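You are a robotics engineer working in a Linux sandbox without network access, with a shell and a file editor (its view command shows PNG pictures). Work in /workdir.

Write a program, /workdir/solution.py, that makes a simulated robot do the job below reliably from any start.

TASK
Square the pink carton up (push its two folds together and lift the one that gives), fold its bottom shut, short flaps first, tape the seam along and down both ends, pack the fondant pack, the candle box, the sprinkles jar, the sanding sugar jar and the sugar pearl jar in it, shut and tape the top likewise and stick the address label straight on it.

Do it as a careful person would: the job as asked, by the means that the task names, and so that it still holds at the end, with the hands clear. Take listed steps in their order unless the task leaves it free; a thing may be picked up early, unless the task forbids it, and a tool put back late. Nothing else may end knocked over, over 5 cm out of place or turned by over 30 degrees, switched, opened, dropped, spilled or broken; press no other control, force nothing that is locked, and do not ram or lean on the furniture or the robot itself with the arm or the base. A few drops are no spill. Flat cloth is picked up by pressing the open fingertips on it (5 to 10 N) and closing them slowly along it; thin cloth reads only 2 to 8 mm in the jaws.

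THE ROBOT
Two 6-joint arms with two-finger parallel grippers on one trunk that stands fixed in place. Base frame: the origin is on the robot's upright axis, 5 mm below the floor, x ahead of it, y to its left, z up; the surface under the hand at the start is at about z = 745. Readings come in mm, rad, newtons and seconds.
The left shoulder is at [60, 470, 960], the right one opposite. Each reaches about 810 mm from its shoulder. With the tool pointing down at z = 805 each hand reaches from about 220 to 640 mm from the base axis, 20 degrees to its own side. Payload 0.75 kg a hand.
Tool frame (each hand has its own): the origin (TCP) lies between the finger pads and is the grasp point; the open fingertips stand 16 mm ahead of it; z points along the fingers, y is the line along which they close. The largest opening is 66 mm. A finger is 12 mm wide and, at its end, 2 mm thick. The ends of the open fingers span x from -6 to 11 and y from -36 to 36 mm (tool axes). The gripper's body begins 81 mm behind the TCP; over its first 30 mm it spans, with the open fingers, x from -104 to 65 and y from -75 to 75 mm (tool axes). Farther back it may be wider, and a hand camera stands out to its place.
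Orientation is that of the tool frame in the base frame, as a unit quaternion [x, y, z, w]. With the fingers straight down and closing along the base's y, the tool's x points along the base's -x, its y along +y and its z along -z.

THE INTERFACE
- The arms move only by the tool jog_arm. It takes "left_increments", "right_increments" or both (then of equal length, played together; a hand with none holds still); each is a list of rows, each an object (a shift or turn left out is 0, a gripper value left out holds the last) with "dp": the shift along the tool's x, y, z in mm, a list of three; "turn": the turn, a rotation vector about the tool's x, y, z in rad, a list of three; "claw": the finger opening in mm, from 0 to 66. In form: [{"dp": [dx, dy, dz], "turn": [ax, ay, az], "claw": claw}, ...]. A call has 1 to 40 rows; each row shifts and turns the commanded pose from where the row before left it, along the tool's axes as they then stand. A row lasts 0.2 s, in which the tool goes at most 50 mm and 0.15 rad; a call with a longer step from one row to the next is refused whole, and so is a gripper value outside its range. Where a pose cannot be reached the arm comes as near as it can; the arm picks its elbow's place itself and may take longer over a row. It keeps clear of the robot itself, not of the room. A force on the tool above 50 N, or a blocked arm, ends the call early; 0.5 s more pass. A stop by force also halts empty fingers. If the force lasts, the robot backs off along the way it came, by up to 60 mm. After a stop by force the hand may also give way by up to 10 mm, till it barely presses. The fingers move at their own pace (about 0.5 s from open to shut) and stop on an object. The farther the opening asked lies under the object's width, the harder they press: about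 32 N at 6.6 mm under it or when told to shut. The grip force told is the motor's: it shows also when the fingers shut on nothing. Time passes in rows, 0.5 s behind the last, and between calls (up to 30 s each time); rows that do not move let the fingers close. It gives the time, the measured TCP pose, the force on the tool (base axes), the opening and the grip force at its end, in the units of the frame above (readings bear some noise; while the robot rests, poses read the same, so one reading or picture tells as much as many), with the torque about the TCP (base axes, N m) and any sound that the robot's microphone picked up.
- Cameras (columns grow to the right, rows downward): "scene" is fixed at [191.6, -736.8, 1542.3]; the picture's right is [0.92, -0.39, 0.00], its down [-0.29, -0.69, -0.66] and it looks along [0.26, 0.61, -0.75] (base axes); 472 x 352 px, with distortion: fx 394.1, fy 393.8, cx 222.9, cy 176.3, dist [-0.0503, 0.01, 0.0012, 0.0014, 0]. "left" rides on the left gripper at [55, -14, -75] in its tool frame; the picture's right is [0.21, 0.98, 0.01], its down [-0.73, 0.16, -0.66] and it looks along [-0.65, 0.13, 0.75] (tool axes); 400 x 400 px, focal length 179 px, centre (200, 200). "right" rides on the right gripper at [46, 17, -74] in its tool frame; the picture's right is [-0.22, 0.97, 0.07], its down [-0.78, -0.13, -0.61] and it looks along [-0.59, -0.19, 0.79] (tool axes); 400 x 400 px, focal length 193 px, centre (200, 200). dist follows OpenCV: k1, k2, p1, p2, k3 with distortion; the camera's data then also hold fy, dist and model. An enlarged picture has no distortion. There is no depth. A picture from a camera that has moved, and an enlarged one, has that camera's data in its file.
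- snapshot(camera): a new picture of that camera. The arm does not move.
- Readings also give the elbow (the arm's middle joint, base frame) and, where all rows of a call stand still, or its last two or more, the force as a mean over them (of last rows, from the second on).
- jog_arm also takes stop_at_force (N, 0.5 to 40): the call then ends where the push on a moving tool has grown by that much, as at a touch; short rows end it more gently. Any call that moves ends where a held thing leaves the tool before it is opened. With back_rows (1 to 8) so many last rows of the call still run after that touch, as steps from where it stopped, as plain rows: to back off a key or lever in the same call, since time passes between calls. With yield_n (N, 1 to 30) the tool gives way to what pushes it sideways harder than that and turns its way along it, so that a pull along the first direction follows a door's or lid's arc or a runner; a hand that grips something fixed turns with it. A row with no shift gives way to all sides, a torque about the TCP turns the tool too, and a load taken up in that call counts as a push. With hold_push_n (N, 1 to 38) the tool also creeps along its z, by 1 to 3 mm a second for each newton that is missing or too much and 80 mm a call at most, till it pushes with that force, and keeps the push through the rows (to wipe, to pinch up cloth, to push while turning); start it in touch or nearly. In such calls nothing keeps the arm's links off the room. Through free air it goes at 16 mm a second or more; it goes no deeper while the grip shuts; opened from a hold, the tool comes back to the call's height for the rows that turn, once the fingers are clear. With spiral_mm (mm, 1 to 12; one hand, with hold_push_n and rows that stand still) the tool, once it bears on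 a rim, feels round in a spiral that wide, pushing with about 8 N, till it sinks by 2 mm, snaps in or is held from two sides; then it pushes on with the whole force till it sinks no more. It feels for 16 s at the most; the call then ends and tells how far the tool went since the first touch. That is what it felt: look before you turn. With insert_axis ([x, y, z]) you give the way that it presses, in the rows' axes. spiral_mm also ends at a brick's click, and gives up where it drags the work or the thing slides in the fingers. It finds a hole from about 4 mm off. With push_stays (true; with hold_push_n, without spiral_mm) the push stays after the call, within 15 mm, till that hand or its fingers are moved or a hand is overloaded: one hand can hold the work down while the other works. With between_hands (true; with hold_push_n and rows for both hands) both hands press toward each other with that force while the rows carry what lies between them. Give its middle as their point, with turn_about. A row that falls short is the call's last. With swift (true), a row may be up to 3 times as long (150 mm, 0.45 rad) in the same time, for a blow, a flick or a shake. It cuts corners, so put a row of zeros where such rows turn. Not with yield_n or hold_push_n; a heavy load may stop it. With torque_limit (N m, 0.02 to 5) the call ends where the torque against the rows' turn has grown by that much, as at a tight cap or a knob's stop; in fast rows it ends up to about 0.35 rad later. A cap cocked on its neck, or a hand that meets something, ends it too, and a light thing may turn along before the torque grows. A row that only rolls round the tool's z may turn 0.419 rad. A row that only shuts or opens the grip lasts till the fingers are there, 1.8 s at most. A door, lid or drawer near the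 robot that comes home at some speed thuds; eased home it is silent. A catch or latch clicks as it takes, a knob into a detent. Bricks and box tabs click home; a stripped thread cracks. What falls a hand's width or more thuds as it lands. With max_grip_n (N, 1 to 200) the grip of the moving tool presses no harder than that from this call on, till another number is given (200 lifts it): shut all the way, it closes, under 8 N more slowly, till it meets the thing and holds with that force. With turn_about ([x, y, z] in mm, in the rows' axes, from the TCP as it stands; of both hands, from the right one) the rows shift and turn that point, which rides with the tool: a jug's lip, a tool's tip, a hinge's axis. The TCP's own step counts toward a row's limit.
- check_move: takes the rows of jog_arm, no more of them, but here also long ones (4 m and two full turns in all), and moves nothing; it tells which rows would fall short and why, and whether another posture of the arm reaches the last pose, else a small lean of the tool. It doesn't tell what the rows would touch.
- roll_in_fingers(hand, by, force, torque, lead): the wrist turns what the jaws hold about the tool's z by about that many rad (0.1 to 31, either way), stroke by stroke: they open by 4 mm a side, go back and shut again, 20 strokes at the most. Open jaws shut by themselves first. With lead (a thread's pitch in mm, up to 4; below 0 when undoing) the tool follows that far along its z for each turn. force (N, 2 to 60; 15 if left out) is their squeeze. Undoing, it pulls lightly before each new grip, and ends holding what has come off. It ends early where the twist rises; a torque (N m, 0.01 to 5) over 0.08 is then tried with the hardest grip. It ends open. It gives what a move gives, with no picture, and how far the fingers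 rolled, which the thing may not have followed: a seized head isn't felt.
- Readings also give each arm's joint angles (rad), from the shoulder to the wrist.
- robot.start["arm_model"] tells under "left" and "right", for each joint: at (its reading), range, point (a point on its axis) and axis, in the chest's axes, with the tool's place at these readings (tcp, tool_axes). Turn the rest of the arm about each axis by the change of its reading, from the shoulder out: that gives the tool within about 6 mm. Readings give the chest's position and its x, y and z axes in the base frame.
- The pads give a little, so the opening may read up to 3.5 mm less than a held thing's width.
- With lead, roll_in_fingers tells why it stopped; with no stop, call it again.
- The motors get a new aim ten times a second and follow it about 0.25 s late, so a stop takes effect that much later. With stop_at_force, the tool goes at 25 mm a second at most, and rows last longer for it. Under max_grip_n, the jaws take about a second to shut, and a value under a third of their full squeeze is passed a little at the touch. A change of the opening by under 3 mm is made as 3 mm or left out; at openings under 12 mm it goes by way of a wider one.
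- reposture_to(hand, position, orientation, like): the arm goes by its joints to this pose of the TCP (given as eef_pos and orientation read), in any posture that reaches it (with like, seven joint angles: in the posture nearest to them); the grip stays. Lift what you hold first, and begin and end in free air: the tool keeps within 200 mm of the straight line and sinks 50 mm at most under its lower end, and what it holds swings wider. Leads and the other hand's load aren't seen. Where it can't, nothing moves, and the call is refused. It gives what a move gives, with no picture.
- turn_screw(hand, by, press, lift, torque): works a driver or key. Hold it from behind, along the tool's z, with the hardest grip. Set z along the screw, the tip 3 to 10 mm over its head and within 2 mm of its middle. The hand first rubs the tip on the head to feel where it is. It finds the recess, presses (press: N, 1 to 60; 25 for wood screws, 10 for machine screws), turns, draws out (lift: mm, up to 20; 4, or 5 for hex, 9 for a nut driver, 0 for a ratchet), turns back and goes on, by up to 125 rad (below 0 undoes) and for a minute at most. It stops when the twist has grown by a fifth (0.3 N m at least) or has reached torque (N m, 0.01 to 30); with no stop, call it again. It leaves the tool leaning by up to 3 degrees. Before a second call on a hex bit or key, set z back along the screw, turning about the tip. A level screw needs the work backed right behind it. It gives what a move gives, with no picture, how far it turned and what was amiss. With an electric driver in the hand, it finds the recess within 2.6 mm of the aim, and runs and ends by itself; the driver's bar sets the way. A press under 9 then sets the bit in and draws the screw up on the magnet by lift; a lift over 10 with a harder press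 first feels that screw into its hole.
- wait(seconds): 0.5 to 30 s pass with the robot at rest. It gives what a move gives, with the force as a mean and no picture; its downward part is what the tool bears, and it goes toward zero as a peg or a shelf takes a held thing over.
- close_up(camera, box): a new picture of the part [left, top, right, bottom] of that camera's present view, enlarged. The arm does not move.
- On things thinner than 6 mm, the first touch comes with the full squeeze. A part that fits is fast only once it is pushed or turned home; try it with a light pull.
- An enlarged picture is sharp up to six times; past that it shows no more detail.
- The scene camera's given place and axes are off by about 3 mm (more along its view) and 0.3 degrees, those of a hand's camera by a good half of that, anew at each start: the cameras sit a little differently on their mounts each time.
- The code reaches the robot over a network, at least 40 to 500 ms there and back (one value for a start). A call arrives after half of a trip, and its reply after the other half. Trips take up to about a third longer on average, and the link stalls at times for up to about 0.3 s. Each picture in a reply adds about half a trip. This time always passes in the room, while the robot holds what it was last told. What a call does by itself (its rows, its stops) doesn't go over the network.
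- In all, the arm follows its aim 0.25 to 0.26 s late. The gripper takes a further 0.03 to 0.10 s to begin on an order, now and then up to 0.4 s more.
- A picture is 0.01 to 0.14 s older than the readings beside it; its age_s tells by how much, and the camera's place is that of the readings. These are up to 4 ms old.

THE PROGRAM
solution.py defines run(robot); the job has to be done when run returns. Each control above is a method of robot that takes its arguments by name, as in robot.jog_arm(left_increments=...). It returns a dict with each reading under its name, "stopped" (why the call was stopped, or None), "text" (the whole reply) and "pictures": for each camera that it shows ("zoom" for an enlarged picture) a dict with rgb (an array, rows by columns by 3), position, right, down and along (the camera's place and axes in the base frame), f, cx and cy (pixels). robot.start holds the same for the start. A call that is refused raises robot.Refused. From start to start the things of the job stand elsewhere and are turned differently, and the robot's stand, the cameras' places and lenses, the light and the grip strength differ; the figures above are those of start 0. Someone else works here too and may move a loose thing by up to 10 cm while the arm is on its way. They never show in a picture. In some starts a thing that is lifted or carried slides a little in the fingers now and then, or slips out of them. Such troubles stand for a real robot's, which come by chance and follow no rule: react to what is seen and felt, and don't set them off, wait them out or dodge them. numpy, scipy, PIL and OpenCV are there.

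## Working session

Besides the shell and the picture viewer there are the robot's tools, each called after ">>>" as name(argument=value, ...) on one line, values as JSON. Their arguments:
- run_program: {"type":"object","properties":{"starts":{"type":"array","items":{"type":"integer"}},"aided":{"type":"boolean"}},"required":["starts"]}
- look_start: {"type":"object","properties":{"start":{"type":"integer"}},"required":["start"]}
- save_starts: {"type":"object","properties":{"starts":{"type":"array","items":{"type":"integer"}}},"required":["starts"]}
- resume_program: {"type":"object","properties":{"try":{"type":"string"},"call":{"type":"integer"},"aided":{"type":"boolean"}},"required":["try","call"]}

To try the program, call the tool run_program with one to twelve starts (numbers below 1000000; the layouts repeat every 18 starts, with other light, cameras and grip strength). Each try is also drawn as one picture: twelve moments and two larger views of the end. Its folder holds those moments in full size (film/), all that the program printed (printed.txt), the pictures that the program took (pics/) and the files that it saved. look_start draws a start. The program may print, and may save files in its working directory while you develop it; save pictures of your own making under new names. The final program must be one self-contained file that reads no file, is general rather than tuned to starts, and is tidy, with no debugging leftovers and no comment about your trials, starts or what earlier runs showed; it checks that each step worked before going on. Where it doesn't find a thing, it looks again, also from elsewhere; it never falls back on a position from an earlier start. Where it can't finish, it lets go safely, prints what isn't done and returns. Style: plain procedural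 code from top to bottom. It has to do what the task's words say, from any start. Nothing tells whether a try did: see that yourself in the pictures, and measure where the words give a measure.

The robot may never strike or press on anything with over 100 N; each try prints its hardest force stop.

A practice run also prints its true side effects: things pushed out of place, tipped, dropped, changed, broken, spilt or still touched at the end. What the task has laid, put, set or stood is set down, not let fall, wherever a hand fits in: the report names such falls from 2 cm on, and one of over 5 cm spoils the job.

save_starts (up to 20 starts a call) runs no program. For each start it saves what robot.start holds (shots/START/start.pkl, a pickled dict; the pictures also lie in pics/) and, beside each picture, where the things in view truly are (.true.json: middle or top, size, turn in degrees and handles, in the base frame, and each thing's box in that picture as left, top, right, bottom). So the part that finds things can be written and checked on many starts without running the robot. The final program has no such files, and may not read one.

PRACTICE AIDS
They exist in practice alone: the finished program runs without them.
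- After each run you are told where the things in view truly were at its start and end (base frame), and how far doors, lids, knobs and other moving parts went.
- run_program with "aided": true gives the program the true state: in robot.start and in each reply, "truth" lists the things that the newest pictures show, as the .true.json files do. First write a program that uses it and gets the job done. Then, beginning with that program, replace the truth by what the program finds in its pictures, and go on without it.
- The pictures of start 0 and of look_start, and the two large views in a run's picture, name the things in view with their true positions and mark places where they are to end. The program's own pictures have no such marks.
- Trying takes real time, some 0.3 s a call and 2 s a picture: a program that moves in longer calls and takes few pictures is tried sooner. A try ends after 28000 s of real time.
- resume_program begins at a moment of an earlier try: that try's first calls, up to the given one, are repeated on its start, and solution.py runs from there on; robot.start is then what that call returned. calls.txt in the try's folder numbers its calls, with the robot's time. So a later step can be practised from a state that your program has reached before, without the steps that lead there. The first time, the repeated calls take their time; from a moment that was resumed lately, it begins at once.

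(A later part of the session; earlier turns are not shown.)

View /workdir/tmp/a.png

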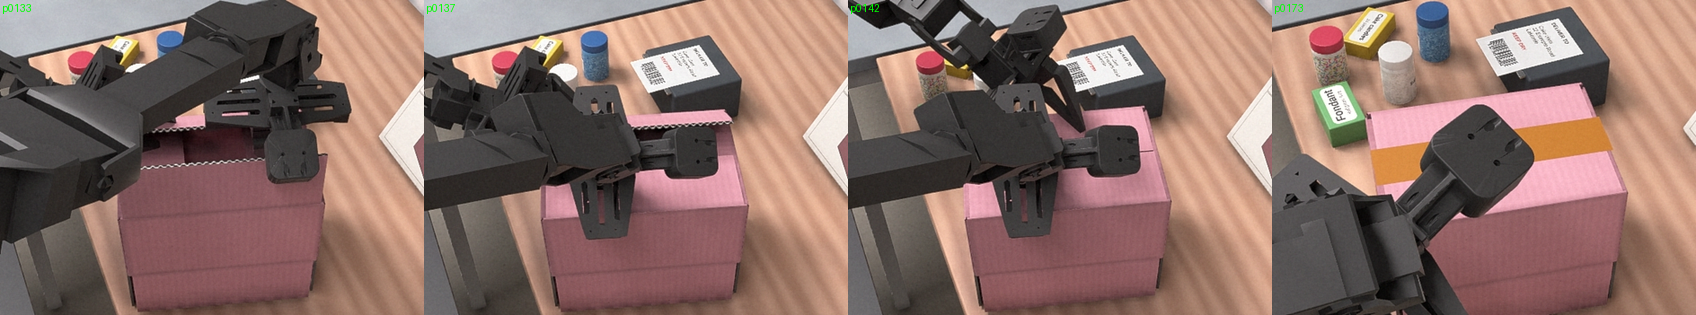

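```bash
cd /workdir && wc -l src/*.py && cat src/base.py src/room.py
```

```text
  357 src/base.py
  198 src/base_old.py
   84 src/carton.py
  138 src/dev.py
   19 src/dev0.py
  118 src/flaps.py
   23 src/flip.py
  167 src/goods.py
   53 src/label.py
  145 src/open.py
   59 src/room.py
  147 src/see.py
   92 src/survey.py
   84 src/tape.py
  141 src/things.py
 1825 total
import re

import cv2
import numpy as np
from scipy.optimize import least_squares
from scipy.spatial.transform import Rotation

HANDS = ("left", "right")
SIDE = {"left": 1.0, "right": -1.0}
UP = np.array([0.0, 0.0, 1.0])
TIP = 16.0              # the fingertips stand this far ahead of the TCP

S = {}                  # what is known so far: the robot, its last reading, the commanded poses, the things


class Failed(Exception):
    """A step did not work and could not be put right."""


# ---------------------------------------------------------------- geometry

def vec(*v):
    return np.array(v, float)


def unit(v):
    return np.asarray(v, float) / np.linalg.norm(v)


def heading(deg):
    return vec(np.cos(np.radians(deg)), np.sin(np.radians(deg)), 0)


def bearing(v):
    return np.degrees(np.arctan2(v[1], v[0]))


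def wrap(deg, period=360.0):
    return (deg + period / 2) % period - period / 2


def spin(axis, deg):
    return Rotation.from_rotvec(unit(axis) * np.radians(deg)).as_matrix()


def rotvec(R):
    return Rotation.from_matrix(R).as_rotvec()


def rotmat(v):
    return Rotation.from_rotvec(v).as_matrix()


def aim(z, y=None, x=None):
    """Tool axes with the fingers along z, and the tool's y or x as near as can be to the one given."""
    z = unit(z)
    y = unit(np.cross(z, x)) if y is None else unit(y - z * np.dot(y, z))
    return np.column_stack([np.cross(y, z), y, z])


# ---------------------------------------------------------------- the arms

UPPER_ARM, FOREARM, HAND = 305.85, 300.0, 199.7
ELBOW_SET = np.arctan2(59.55, 300.0)
LOW = vec(-3.054, -1.815, 0.035, -3.054, -1.832, -3.054)
HIGH = vec(3.054, 1.221, 3.106, 3.054, 2.199, 3.054)
STIFFNESS = vec(50, 230, 230, 65, 45, 10)       # of the joints, N m for each radian
FRICTION = vec(4, 12, 12, 4, 3, 8) / 1000       # so many radians a joint stays behind its motor's aim
SAG = vec(15, 30, 35, 60, 60, 60) / 1000        # and at most so many it gives way under the weight
LONGEST_LEAD = 75.0     # the robot drops a command that lies farther than this from the tool
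STATE = ("aim", "lead", "push", "sense")
MIRROR = np.diag([1.0, -1.0, 1.0])
TOOL_AT_ZERO = np.array([[0.0, 0, 1], [0, 1, 0], [-1, 0, 0]])


def about(i, rad):
    c, s = np.cos(rad), np.sin(rad)
    R = np.eye(3)
    j, k = (i + 1) % 3, (i + 2) % 3
    R[j, j], R[j, k], R[k, j], R[k, k] = c, -s, s, c
    return R


def arm_points(hand, q):
    """Elbow, wrist, TCP and tool axes at the six joint angles q."""
    R = about(2, q[0]) @ about(1, q[1])
    elbow = vec(60, -470, 960) + R @ vec(59.55, 0, 300)
    R = R @ about(1, q[2] - np.pi / 2)
    wrist = elbow + FOREARM * R[:, 0]
    R = R @ about(0, q[3]) @ about(1, q[4]) @ about(0, q[5])
    M = MIRROR if hand == "left" else np.eye(3)
    return *(np.array([elbow, wrist, wrist + HAND * R[:, 0]]) @ M + S["base"][hand]), M @ R @ TOOL_AT_ZERO @ M


def joints_for(hand, p, R, near):
    """The joint angles nearest to `near` for a pose, whatever their range; None beyond the arm's length."""
    p = p - S["base"][hand]
    if hand == "left":
        p, R = MIRROR @ p, MIRROR @ R @ MIRROR
    w = p - HAND * R[:, 2] - vec(60, -470, 960)
    out, far = np.hypot(w[0], w[1]), np.linalg.norm(w)
    if not 120 < far < UPPER_ARM + FOREARM - 1:
        return None
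    lift = np.arccos((UPPER_ARM ** 2 + far ** 2 - FOREARM ** 2) / (2 * UPPER_ARM * far))
    bend = np.arccos((far ** 2 - UPPER_ARM ** 2 - FOREARM ** 2) / (2 * UPPER_ARM * FOREARM))
    q = [np.arctan2(w[1], w[0]), np.arctan2(out, w[2]) - lift - ELBOW_SET, bend + ELBOW_SET]
    W = (about(2, q[0]) @ about(1, q[1] + q[2] - np.pi / 2)).T @ R @ TOOL_AT_ZERO.T
    ways = []
    for s in (1, -1):
        way = vec(*q, np.arctan2(s * W[1, 0], -s * W[2, 0]), s * np.arccos(np.clip(W[0, 0], -1, 1)),
                  np.arctan2(s * W[0, 1], s * W[0, 2]))
        ways.append(near + wrap(way - near, 2 * np.pi))
    return min(ways, key=lambda way: np.abs(way - near).sum())


def joint_room(q):
    return -1.0 if q is None else min((q - LOW).min(), (HIGH - q).min())


def jacobian(hand, q):
    """Metres and radians at the TCP for each radian of each joint."""
    p, R = arm_points(hand, q)[2:]
    columns = []
    for nudge in 1e-5 * np.eye(6):
        p1, R1 = arm_points(hand, q + nudge)[2:]
        columns.append(np.r_[(p1 - p) / 1000, rotvec(R1 @ R.T)] / 1e-5)
    return np.column_stack(columns)


def read_pose(hand):
    r = S["reading"]
    return r[hand + "_eef_pos"] + S["base"][hand], Rotation.from_quat(r[hand + "_orientation"]).as_matrix()


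def joints(hand):
    """The true joint angles: those read, put right by the offsets found in the calibration."""
    q = np.delete(np.array(S["reading"][hand + "_joint angles"], float), 2)
    finer = joints_for(hand, *read_pose(hand), q)
    return (q if finer is None or np.abs(finer - q).max() > 0.03 else finer) + S["offset"][hand]


def pose(hand):
    return arm_points(hand, joints(hand))[2:]


def force(hand):
    return np.array(S["reading"][hand + "_wrist_force"], float)


def moment(hand):
    return np.array(S["reading"][hand + "_moment"], float)


def opening(hand):
    return S["reading"][hand + "_gripper_width"]


def aimed(hand):
    return arm_points(hand, S["aim"][hand])[2:]


def way(p=None, R=None, claw=None, push=None, q=None):
    """A way point: reached along a line, or with all joints turning evenly if they are given.

    `push` is the force that the hand is to press with there, with or without a torque about the TCP."""
    return dict(p=p, R=R, claw=claw, push=None if push is None else np.r_[push, 0, 0, 0][:6], q=q)


def leg(hand, q0, point, speed, turn, rows=None):
    """The joint angles from q0 to a way point, one row apart."""
    p0, R0 = arm_points(hand, q0)[2:]
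    if point["q"] is not None:
        change = point["q"] - q0
        rates = [jacobian(hand, q0 + t * change) @ change for t in np.linspace(0, 1, 5)]
        need = max(max(np.linalg.norm(r[:3]) * 5000 / speed, np.linalg.norm(r[3:]) / turn) for r in rates)
        rows = rows or int(max(need, np.abs(change).max() / 0.2)) + 1
        return [q0 + change * k / rows for k in range(1, rows + 1)]
    shift = np.zeros(3) if point["p"] is None else point["p"] - p0
    twist = np.zeros(3) if point["R"] is None else rotvec(R0.T @ point["R"])
    rows = rows or int(max(np.linalg.norm(shift) * 5 / speed, np.linalg.norm(twist) / turn)) + 1
    out = [q0]
    for k in range(1, rows + 1):
        out.append(joints_for(hand, p0 + shift * k / rows, R0 @ rotmat(twist * k / rows), out[-1]))
        if joint_room(out[-1]) < 0:
            raise Failed(f"the {hand} arm does not reach {np.round(p0 + shift * k / rows)}")
    return out[1:]


def ordered(hand, q, lead):
    """The pose to command so that the motors aim `lead` beyond the true joint angles q."""
    return arm_points(hand, np.clip(q + lead - S["offset"][hand], LOW + 0.01, HIGH - 0.01))[2:]


def lead_for(hand, q, push):
    """How far the motors must aim beyond the joint angles q for the hand to press with that force and torque."""
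    J = jacobian(hand, q)
    lead = J.T @ push / STIFFNESS
    return lead / max(1.0, 1000 * np.linalg.norm(J[:3] @ lead) / (0.7 * LONGEST_LEAD))


def strain(hand):
    return np.linalg.norm(S["command"][hand][0] - read_pose(hand)[0])


def state_of(hand):
    return np.array([S[key][hand] for key in STATE])


def plan_rows(paths, speed, turn):
    """For each hand its rows, the hands in time with each other.

    A row holds the joint angles, the motors' lead, the part of it that is a push, the way that each joint last
    turned (its friction acts against that), and the opening."""
    plan = {hand: [(state_of(hand), None)] for hand in paths}
    for i in range(max(len(path) for path in paths.values())):
        points = {hand: path[min(i, len(path) - 1)] for hand, path in paths.items()}
        rows = max(len(leg(hand, plan[hand][-1][0][0], point, speed, turn)) for hand, point in points.items())
        for hand, point in points.items():
            q0, _, push0, sense = plan[hand][-1][0]
            steps = leg(hand, q0, point, speed, turn, rows)
            push1 = 0 if point["push"] is None else lead_for(hand, steps[-1], point["push"])
            for k, (before, q) in enumerate(zip([q0] + steps, steps)):
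                sense = np.clip(sense + (q - before) / 0.003, -1, 1)
                push = push0 + (push1 - push0) * (k + 1) / rows
                plan[hand].append((np.array([q, S["trim"][hand] + FRICTION * sense + push, push, sense]), point["claw"]))
    return {hand: rows[1:] for hand, rows in plan.items()}


def short_rows(plan):
    """The same plan, with rows that are too long for the robot split up."""
    fine, last = {hand: [] for hand in plan}, {hand: state_of(hand) for hand in plan}
    for rows in zip(*plan.values()):
        parts = 1
        for hand, (state, _) in zip(plan, rows):
            (p0, R0), (p1, R1) = ordered(hand, *last[hand][:2]), ordered(hand, *state[:2])
            parts = max(parts, 1 + int(max(np.linalg.norm(p1 - p0) / 45, np.linalg.norm(rotvec(R0.T @ R1)) / 0.135,
                                           np.abs(state[0] - last[hand][0]).max() / 0.25)))
        for hand, (state, claw) in zip(plan, rows):
            fine[hand] += [(last[hand] + (state - last[hand]) * (k + 1) / parts, claw) for k in range(parts)]
            last[hand] = state
    return fine


def play(plan, options):
    """Send planned rows to the robot. Gives why they were stopped, or None, and the commanded poses on the way."""
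    orders, passed = {}, {}
    for hand, rows in plan.items():
        passed[hand] = [S["command"][hand]] + [ordered(hand, *state[:2]) for state, _ in rows]
        orders[hand + "_increments"] = [
            {"dp": (R0.T @ (p1 - p0)).tolist(), "turn": rotvec(R0.T @ R1).tolist(),
             **({} if claw is None else {"claw": float(claw)})}
            for (p0, R0), (p1, R1), (_, claw) in zip(passed[hand], passed[hand][1:], rows)]
    S["reading"] = S["robot"].jog_arm(**orders, **options)
    return S["reading"]["stopped"] or ("out of reach" if "out of reach" in S["reading"]["text"] else None), passed


def move(left=None, right=None, speed=150, turn=0.12, loose=True, **options):
    """Take the hands through way points. Gives why the move was stopped, or None.

    With `loose`, the move goes on when something that lay between the fingers leaves them."""
    paths = {hand: [path] if isinstance(path, dict) else path for hand, path in zip(HANDS, (left, right)) if path}
    plan, restarts = plan_rows(paths, speed, turn), 0
    while any(plan.values()):
        plan = short_rows(plan)
        part = {hand: rows[:40] for hand, rows in plan.items()}
        stopped, passed = play(part, options)
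        if stopped and loose and "left the tool" in stopped and restarts < 12:
            restarts += 1
            row = re.search(r"row (\d+)", stopped)
            count = len(next(iter(plan.values())))
            done = min(int(row[1]) if row else 40, 40, count - 1)
            plan = {hand: plan.get(hand, [(state_of(hand), None)] * count)[done:] for hand in HANDS}
            for hand in HANDS:
                take_stock(hand)
        elif stopped:
            for hand in part if "row's line" in stopped else HANDS:
                take_stock(hand, passed[hand] if "row's line" in stopped else None)
            return stopped
        else:
            for hand, rows in part.items():
                S["command"][hand] = passed[hand][-1]
                for key, value in zip(STATE, rows[-1][0]):
                    S[key][hand] = value
            plan = {hand: rows[40:] for hand, rows in plan.items()}
            for hand in HANDS if max(map(strain, HANDS)) > LONGEST_LEAD else ():
                take_stock(hand)
    return None


def travel(left=None, right=None, speed=200, turn=0.12):
    """Move through free air, and learn from where the hands come to rest how much the joints sag there."""
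    stopped = move(left, right, speed, turn)
    if stopped:
        raise Failed("a hand was stopped on its way: " + stopped)
    for hand, path in zip(HANDS, (left, right)):
        if path and (np.abs(S["aim"][hand] + S["lead"][hand] - joints(hand)) > SAG).any():
            restate(hand)
        if path:
            short = S["aim"][hand] - joints(hand)
            S["trim"][hand] = np.clip(S["trim"][hand] + 0.8 * short, -SAG, SAG)
            S["aim"][hand], S["lead"][hand] = joints(hand), S["lead"][hand] + short


def restate(hand):
    """Give the robot the commanded pose outright: rows only add to it, and it is changed unasked near the robot."""
    p, R = S["command"][hand]
    before = S["aim"][hand] + S["lead"][hand] - joints(hand)
    try:
        S["reading"] = S["robot"].reposture_to(hand=hand, position=(p - S["base"][hand]).tolist(), like=list(S["reading"][hand + "_joint angles"]),
                                               orientation=Rotation.from_matrix(R).as_quat().tolist())
    except S["robot"].Refused as e:
        log('refused', e)
    log(f"[{S['robot'].n}] restate", hand, (1000 * before).astype(int), (1000 * (S["aim"][hand] + S["lead"][hand] - joints(hand))).astype(int))


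def take_stock(hand, line=None):
    """Note where a stop has left the commanded pose: on the rows' line as far as the tool got, or else at the tool."""
    p, R = read_pose(hand)
    places = [] if line else [(p, R)]
    for (p0, R0), (p1, R1) in zip(line, line[1:]) if line else []:
        t = np.clip(np.dot(p - p0, p1 - p0) / max(np.dot(p1 - p0, p1 - p0), 1e-9), 0, 1)
        places.append((p0 + t * (p1 - p0), R0 @ rotmat(t * rotvec(R0.T @ R1))))
    S["command"][hand] = min(places, key=lambda place: np.linalg.norm(place[0] - p))
    q = joints_for(hand, *S["command"][hand], joints(hand) - S["offset"][hand])
    S["aim"][hand] = joints(hand)
    S["lead"][hand] = np.zeros(6) if q is None else q + S["offset"][hand] - joints(hand)
    S["push"][hand], S["sense"][hand] = np.zeros(6), np.zeros(6)


def course(hand, *path):
    """The joint angles all along a path, begun with the wrist bent its usual way."""
    steps = [joints_for(hand, path[0]["p"], path[0]["R"], vec(0, 0, 1.5, 0, 1.5, 0))]
    if steps[0] is not None and steps[0][4] < 0:
        steps[0] = wrap(steps[0] * vec(1, 1, 1, 1, -1, 1) + np.pi * vec(0, 0, 0, 1, 0, 1), 2 * np.pi)
    if joint_room(steps[0]) < 0:
        raise Failed(f"the {hand} arm does not reach {np.round(path[0]['p'])}")
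    for point in path[1:]:
        steps += leg(hand, steps[-1], point, 150, 0.12)
    return np.array(steps)


def posture(hand, *path):
    return course(hand, *path)[0]


def onto(hand, *path):
    """A way point that takes the arm by its joints to the beginning of a path."""
    return way(q=posture(hand, *path), claw=path[0]["claw"])


def begin(robot):
    S.update(robot=robot, reading=robot.start, command={}, base={hand: np.zeros(3) for hand in HANDS})
    for key in STATE + ("trim", "offset"):
        S[key] = {hand: np.zeros(6) for hand in HANDS}
    for hand in HANDS:
        take_stock(hand)
        restate(hand)


# ---------------------------------------------------------------- room for the hands

def block(centre, axes, size, round=False):
    return dict(centre=np.array(centre, float), axes=axes, size=np.array(size, float), round=round)


PLATFORM = block((0, 0, 783), np.eye(3), (356, 1200, 100))      # that the arms stand on


def gaps(points, blocks):
    """The distance from each point to the nearest of the blocks, below zero inside one."""
    least = np.full(points.shape[:-1], 1000.0)
    for b in blocks:
        local = np.abs((points - b["centre"]) @ b["axes"])
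        if b["round"]:
            local[..., 0], local[..., 1] = np.hypot(local[..., 0], local[..., 1]), 0
        out = local - b["size"] / 2
        least = np.minimum(least, np.linalg.norm(np.maximum(out, 0), axis=-1) + np.minimum(out.max(-1), 0))
    return least


def lattice(*spans):
    return np.stack(np.meshgrid(*[np.linspace(*span) for span in spans]), -1).reshape(-1, len(spans))


def footprint(thing):
    ring = np.array([heading(deg) for deg in range(0, 360, 15)])
    ring = ring / (1 if thing["round"] else np.abs(ring).max(1)[:, None])
    return thing["centre"] + (np.vstack([ring, ring + UP]) * thing["size"] / 2) @ thing["axes"].T


def hand_points(p, R, claw):
    u, v, t = lattice((-1, 1, 3), (-1, 1, 2), (0, 1, 7)).T
    return p + np.vstack([np.column_stack([u * (7 + 23 * t), v * (claw / 2 + 3 + 22 * t), TIP - 97 * t]),
                          lattice((-25, 25, 2), (-75, 75, 9), (-111, -81, 3)),
                          lattice((40, 65, 2), (-30, 30, 4), (-100, -70, 3)),
                          lattice((-111, -60, 4), (-21, 21, 3), (-140, -96, 3)),
                          lattice((-35, 35, 3), (-35, 35, 3), (-200, -120, 4))]) @ R.T


def stretch(hand, p, R):
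    return np.linalg.norm(p - HAND * R[:, 2] - vec(60, 470 * SIDE[hand], 960) - S["base"][hand])


def reaches(hand, *path, most=592):
    """Whether the arm gets along a path with room in its joints, its elbow and its wrist never straight."""
    if max(stretch(hand, w["p"], w["R"]) for w in path) > most:
        return False
    try:
        steps = course(hand, *path)
    except Failed:
        return False
    return joint_room(steps) > 0.08 and steps[:, 4].min() > 0.2


def obstacles(but=None):
    return [b for name, b in S["things"].items() if name != but] + S["carton blocks"] + [PLATFORM]
```

```bash
cd /workdir && cat src/open.py src/flaps.py
```

```text
# ---------------------------------------------------------------- squaring the carton up

def flat_block(x, y, yaw, margin):
    return block((x, y, S["table"]), spin(UP, yaw), (370 + 2 * margin, 251 + 2 * margin, 200))


def at_left_fold(flat, s, z, pitch=50, ahead=0, down=0):
    """The left fingertips at s along the carton, counted from the middle of its lower long wall."""
    a = heading(flat[2])
    R = aim(slant(a, pitch), x=np.cross(a, UP))
    return way(vec(*flat[:2], S["table"] + z) + (s - 75) * a - TIP * R[:, 2], R, 0, ahead * a - down * UP)


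def at_right_fold(flat, s, z, pitch=81, back=0, down=0, finger=-1):
    """The right hand's leading fingertip at s along the carton; `finger` tells which fingertip bears the push."""
    a = heading(flat[2])
    R, push = aim(slant(-a, pitch), x=np.cross(a, UP)), -back * a - down * UP
    return way(vec(*flat[:2], S["table"] + z) + (s - 75) * a - R @ vec(0, -34, TIP), R, 66,
               np.r_[push, np.cross(R @ vec(0, finger * 0.034, 0.016), push)])


def fold_zones(flat):
    """The room that the hands need at the two folds."""
    Q, middle = spin(UP, flat[2]), vec(*flat[:2], S["table"])
    return [block(middle + Q @ vec(-260, 0, 50), Q, (170, 76, 100)), block(middle + Q @ vec(-290, 70, 110), Q, (100, 110, 100)),
            block(middle + Q @ vec(200, 0, 50), Q, (60, 50, 100))]


def slide_path(goal, bulge):
    change = np.r_[goal[:2] - S["flat"][:2], wrap(goal[2] - S["flat"][2])]
    return [S["flat"] + t * change + np.sin(np.pi * t) * np.r_[bulge, 0] for t in np.linspace(0, 1, 9)]


def best_slide(goals):
    """Of the places for the flat carton the one with most room, and the way to it."""
    fixed = np.vstack([footprint(S["things"][name]) for name in ("gun", "handle", "roller", "label")])
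    goods, ways = [footprint(S["things"][name]) for name in GRIP_FORCE], []
    for goal in goals:
        if reaches("left", at_left_fold(goal, -130, 120), at_left_fold(goal, -100, 0), at_left_fold(goal, -100, 0, 41)):
            for bulge in vec((0, 0), (0, -50), (-50, 0), (50, 0), (0, 50), (-40, -40), (0, -100)):
                path = slide_path(goal, bulge)
                zones = [flat_block(*place, 0) for place in path[2:]] + fold_zones(goal)
                room = min(gaps(fixed, zones).min(), gaps(np.vstack([footprint(zone) for zone in zones[:7]]), [S["things"]["leaflet"]]).min())
                merit = (4 * min(room, 15) - 10 * sum(gaps(ring, zones).min() < 5 for ring in goods) - 0.05 * np.linalg.norm(bulge)
                         - 0.3 * max(4 * abs(path[-1][2] - path[0][2]) - np.linalg.norm(np.diff(path, axis=0)[:, :2], axis=1).sum(), 0) ** 0.9
                         - np.abs(goal - (S["work"][0] + 10, -270, -85)) @ (0.2, 0.05, 0.3))
                ways.append((merit, room, path))
    log('slide', *[np.round(v) for v in max(ways, key=lambda w: w[0])[:2]], np.array(max(ways, key=lambda w: w[0])[2][::4]).round().tolist())
    return max(ways, key=lambda w: w[0])[2]


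def slide(path):
    """Draw the flat carton along a path, with the right hand's open fingertips pressed on it."""
    def on_carton(x, y, yaw, press):
        lean = np.clip((np.hypot(x - 60, y + 470) - 500) / 400, 0, 0.27)
        R = aim(-UP, x=heading(yaw - 90)) @ spin(vec(0, 1, 0), -np.degrees(lean))
        return way(vec(x, y, S["table"] + 11) + 15 * heading(yaw) - TIP * R[:, 2], R, 66, -press * UP)

    ways = [on_carton(*place, 20) for place in path + [path[-1] + (0, 0, np.clip(path[-1][2] - path[0][2], -2, 2))]]
    travel(right=[onto("right", raised(ways[0], 110), *ways), raised(ways[0], 20)])
    move(right=[raised(ways[0], 0), ways[0]], speed=50)
    rep('press', 'right')
    move(right=ways + [ways[-1], raised(ways[-1], 0), raised(ways[-1], 110)], speed=70, turn=0.06)
    stand_back(["right"])
    S["flat"] = path[-1]


def lay_out():
    """Slide the flat carton to where both hands reach its folds, and take the goods out of the way."""
    goal = best_slide(lattice((S["work"][0] - 30, S["work"][0] + 30, 4), (-320, -160, 9), (-103, -79, 4)))[-1]
    stand = [block(S["work"] + 30 * heading(WORK_YAW), spin(UP, WORK_YAW), (440, 230, 200)), block(S["work"], np.eye(3), (290, 290, 200), True)]
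    for _ in range(7):
        path, S["carton blocks"] = best_slide([goal]), [dict(flat_block(*S["flat"], 0), size=vec(370, 251, 24))]
        clear([flat_block(*place, 3) for place in path[2:]] + fold_zones(goal) + stand)
        before = S["flat"]
        see_flat_carton()
        if np.linalg.norm(S["flat"][:2] - goal[:2]) < 14 and abs(wrap(S["flat"][2] - goal[2])) < 6:
            S["carton blocks"] = []
            return
        if np.linalg.norm(S["flat"] - before) < 15:
            slide([place + (S["flat"] - before) * (1 - k / 8) for k, place in enumerate(path)])
            see_flat_carton()
    raise Failed("the flat carton could not be slid into reach")


def square_up():
    """Push the two folds together, lift the one that gives, and bend it well over so that it stays square."""
    flat = S["flat"]

    def fold(angle, push=0, pitch=81, down=0, s=0, z=0):
        c, h = 150 * heading(angle)[:2]
        line = push * unit((220 + c, h))
        return at_right_fold(flat, 110 + c + s, h + z - 1, pitch, line[0], line[1] + down, 1 if down else -1)

    def stop(pitch, push=7):
        return at_left_fold(flat, -110, 1, pitch, push, 3)

    travel(left=[onto("left", at_left_fold(flat, -130, 120)), at_left_fold(flat, -130, 20)],
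           right=[onto("right", at_right_fold(flat, 275, 120)), at_right_fold(flat, 275, 20)])
    move(left=[at_left_fold(flat, -118, 12), at_left_fold(flat, -116, 1, 50, 0, 2), at_left_fold(flat, -116, 1, 50, 2, 2)],
         right=[at_right_fold(flat, 275, 10), at_right_fold(flat, 275, 9), at_right_fold(flat, 254, 9, 81, 2)], speed=30)
    log('at', (pose('right')[0] + pose('right')[1] @ vec(0, -34, TIP))[2] - S['table']); mark('at')
    for push, tilt in ((5, 1.5), (6, 4), (8, 7), (10, 10), (12, 13), (15, 16), (18, 19)):
        c, h = heading(tilt)[:2]
        move(left=[at_left_fold(flat, -116, 1, 50, min(push, 9), 3)] * 2, right=[at_right_fold(flat, 370 * c - 115, 370 * h + 3, 81, push * c, push * h)] * 2, speed=40)
        p, R = pose("right")
        span = np.linalg.norm(p + R @ vec(0, -34, TIP) - vec(*flat[:2], S["table"] + 3) + 190 * heading(flat[2]))
        if span < 361:
            break
    log('push', push, round(span)); peek(vec(*flat[:2], 780), 240)
    move(left=[stop(pitch) for pitch in (48, 47, 45, 42, 41)], right=[fold(angle, 6) for angle in (max(40, 2.5 * tilt), 55, 70, 85, 100)], speed=50)
    rep('100'); peek(vec(*flat[:2], 800), 240)
    move(right=fold(100, 3, 90, 18, 0, -3), speed=60)
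    move(left=[at_left_fold(flat, -112, 3, 41), at_left_fold(flat, -122, 25, 42), at_left_fold(flat, -145, 100, 42), at_left_fold(flat, -230, 190, 45)], speed=80)
    move(right=[fold(angle, 0, 90, 14, angle - 100, -3) for angle in (110, 120, 133, 133)], speed=40)
    rep('135'); peek(vec(*flat[:2], 800), 240)
    S["robot"].wait(seconds=2)
    move(right=[fold(angle, 0, 90, 0, 33) for angle in (133, 120, 105, 90)] + [fold(90, 0, 90, 0, 55, 50)], speed=50)
    stand_back()
    return see_lying_carton(np.r_[vec(*flat[:2]) - 40 * heading(flat[2])[:2], flat[2]])


def see_lying_carton(place):
    S["lying"], found = match_carton(lying_faces, np.r_[place[:3], 90], (25, 25, 8, 15))
    return found and abs(S["lying"][3] - 90) < 12


def stand_on_end():
    """Take the squared carton by the upper one of its near flaps and tip it up onto its far ones."""
    x, y, yaw, corner = S["lying"]
    a, b = heading(yaw), heading(yaw + 90)
    edge, grip = vec(x, y, S["table"] + 3) + 125.5 * b, 151.5 * UP + (150 * heading(corner)[0] - 20) * a - 242.5 * b
    draw = (S["work"] - (15, 65, 0) - edge - 76 * b) * (1, 1, 0)
    ways = [way(edge + spin(a, -t) @ grip + draw * t / 90 + 0.08 * min(t, 70, 4 * (90 - t)) * UP, spin(a, -max(t, 28)) @ aim(b, x=a)) for t in range(0, 91, 10)]
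    before = way(ways[0]["p"] - 50 * ways[0]["R"][:, 2], ways[0]["R"], 50)
    travel(right=[onto("right", raised(before, 60), before, *ways), before])
    move(right=[ways[0], way(claw=0), way()], speed=60)
    rep('pinch', 'right')
    move(right=ways + [way()], speed=80)
    rep('tipped', 'right'); peek(S["work"] + 90 * UP, 260)
    move(right=[way(claw=40), way(), raised(ways[-1], 70)], speed=80)
    stand_back(["right"])
    S["height"], S["standing"] = 175.5, np.r_[(edge + 76 * b + draw)[:2], yaw, 90, 0, 0, 0, 0]


# ---------------------------------------------------------------- the flaps

def flap_hinge(box, flap):
    """The way out of the carton at an upper flap, the way along its hinge, the hinge's middle and its length."""
    C, a, m = box
    return {"near": (-a, m, C - 111.5 * a - 3.5 * UP, 146), "far": (a, m, C + 111.5 * a - 3.5 * UP, 146),
            "left": (m, a, C + 76.5 * m, 220), "right": (-m, a, C - 76.5 * m, 220)}[flap]


def on_flap(box, flap, angle, radius, R, along=0.0, face=1, press=0.0, claw=0, finger=0):
    """A way point with the fingertips on a flap that is folded in by `angle`, on its outer (1) or inner (-1) face.

    `along` is the place along the hinge, ahead or to the left; `finger` picks one fingertip of an open hand."""
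    out, side, hinge, _ = flap_hinge(box, flap)
    s, c = np.sin(np.radians(angle)), np.cos(np.radians(angle))
    normal = face * (c * out + s * UP)
    tip = hinge + along * side + radius * (c * UP - s * out) + 3 * normal
    return way(tip - R @ vec(0, finger * (claw / 2 + 1), TIP), R, claw, -press * normal)


def raised(point, by):
    return dict(point, p=point["p"] + (by * UP if np.isscalar(by) else by), push=None)


def slant(direction, pitch):
    return unit(direction) * np.cos(np.radians(pitch)) - UP * np.sin(np.radians(pitch))


def set_carton():
    """Draw the standing carton to the work place by its right flap."""
    for _ in range(5):
        box = C, a, m = see_carton()
        shift_by, turn_by = (S["work"] - C) * (1, 1, 0), wrap(WORK_YAW - bearing(a))
        if np.linalg.norm(shift_by) < 9 and abs(turn_by) < 3.5:
            return box
        p, swing = C - 76.5 * m + 55 * spin(a, -S["standing"][7]) @ UP, []
        for t in np.linspace(0, 1, 6):
            Q = spin(UP, turn_by * t)
            swing.append(way(C + shift_by * t + Q @ (p - C), Q @ aim(0.3 * (Q @ a)[0] * a - UP, x=-a)))
        travel(right=onto("right", dict(raised(swing[0], 60), claw=60), *swing))
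        move(right=[swing[0], way(claw=0), way()] + swing + [way(), way(claw=40), way(), raised(swing[-1], 70)], speed=80, turn=0.08)
        stand_back(["right"])
        S["standing"][:3] = *S["work"][:2], WORK_YAW
    raise Failed("the carton could not be set in its place")


def splay(kind, most):
    box = C, a, m = see_carton()
    arcs = {}
    for hand, flap in zip(HANDS, kind):
        R = aim(-UP - (m - 0.4 * a if hand == "left" else -0.6 * m), x=-UP)
        arcs[hand] = [on_flap(box, flap, angle, radius, R, face=-1, press=press) for angle, radius, press in
                      ((40, 70, 0), (10, 55, 1), (-0.3 * most, 48, 3), (-0.6 * most, 48, 4), (-0.8 * most, 48, 5), (-most, 48, 6), (-0.5 * most, 52, 0))]
    travel(**{hand: [onto(hand, raised(arc[0], 45), *arc), arc[0]] for hand, arc in arcs.items()})
    move(**{hand: arc[1:] + [raised(arc[-1], 70)] for hand, arc in arcs.items()}, speed=70)
    S["standing"][[4 + FLAPS.index(flap) for flap in kind]] = -0.5 * most
    stand_back()


def erect():
    box = C, a, m = see_carton()
    arcs = {}
    for hand in HANDS:
        R = aim(-SIDE[hand] * m - 0.45 * UP, x=-UP)
        arcs[hand] = [on_flap(box, hand, angle, radius, R, press=press, claw=50) for angle, radius, press in
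                      ((-75, 100, 0), (-55, 55, 1), (-25, 55, 3), (6, 55, 4), (-40, 60, 0))]
    travel(**{hand: [onto(hand, raised(arc[0], 90), *arc), arc[0]] for hand, arc in arcs.items()})
    move(**{hand: arc[1:] + [raised(arc[-1], 130)] for hand, arc in arcs.items()}, speed=70)
    S["standing"][[5, 7]] = -20
    stand_back()


def short_flaps():
    box = C, a, m = S["box"] = see_carton()
    start = min(S["standing"][4], S["standing"][6], 0) - 5
    fork = spin(slant(a, 30), 15) @ aim(slant(a, 30), x=-UP)
    steps = ((start - 25, 65 - start / 2, 0), (start, 60, 0.5), (0, 60, 1), (25, 56, 2), (50, 50, 3), (75, 48, 5), (97, 48, 8))
    near = [on_flap(box, "near", angle, radius, fork, 30, 1, press, 66, -1) for angle, radius, press in steps]
    far = [on_flap(box, "far", angle, radius, aim(np.interp(angle, (-40, 50), (0.7, 0.25)) * m - np.interp(angle, (-30, 0, 50), (0, 0.25, 0)) * a - UP, x=m), 48, 1, press)
           for angle, radius, press in steps]
    travel(left=[onto("left", raised(near[0], 70), *near), near[0]], right=[onto("right", raised(far[0], 70), *far), far[0]])
    rep(); peek(C, 240)
    move(left=near[1:], right=far[1:], speed=60)
    rep(); peek(C, 240); mark('short')
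    poke = aim(0.15 * m - UP, x=m)
    move(right=[raised(far[-2], 0), raised(far[-3], 8), raised(on_flap(box, "far", 50, 48, poke, -10), 8)]
         + [on_flap(box, "far", angle, 48, poke, -10, 1, press) for angle, press in ((75, 3), (97, 8))], speed=80)
    rep(); peek(C, 240)
    move(left=[on_flap(box, "near", 97, 47, spin(slant(a, 30), roll) @ aim(slant(a, 30), x=-UP), 30, 1, press, claw, -1)
               for roll, claw, press in ((50, 66, 10), (80, 54, 10), (90, 42, 13))], speed=40)
    rep(); peek(C, 240); mark('fork')


def long_flaps():
    box = C, a, m = S["box"]
    arc = [on_flap(box, "right", angle, radius, aim(slant(m, np.interp(angle, (0, 90), (30, 52))), x=-a), -52, 1, press) for angle, radius, press in
           ((-35, 65, 0), (0, 55, 2), (25, 55, 4), (50, 55, 6), (70, 55, 8), (90, 55, 16))]
    travel(right=[way(aimed("right")[0] + 110 * UP), onto("right", raised(arc[0], 70), *arc), arc[0]])
    peek(C, 240)
    move(right=arc[1:], speed=60)
    rep(); peek(C, 240); mark('right')
    p, R = aimed("left")
    move(left=[way(p + 5 * UP, claw=66), way(p - 80 * a + 15 * UP)], speed=60)
    rep(); peek(C, 240); mark('out')


def hold_seam():
    box = C, a, m = S["box"]
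    R = aim(slant(spin(UP, -30) @ a, 42), x=-UP)
    arc = [on_flap(box, "left", angle, radius, R, 30, 1, press, 66, 1) for angle, radius, press in
           ((-25, 65, 0), (15, 52, 1), (45, 48, 3), (70, 47, 6), (90, 47, 24))]
    travel(left=[way(aimed("left")[0] + 90 * UP + 20 * m), onto("left", raised(arc[0], 30), *arc), arc[0]])
    move(left=arc[1:], speed=60)
    rep('hold'); peek(C, 240)
    travel(right=[way(), way(aimed("right")[0] + 40 * UP - 20 * m), way(aimed("right")[0] + 80 * UP - 160 * m)])
    stand_back(["right"])
```

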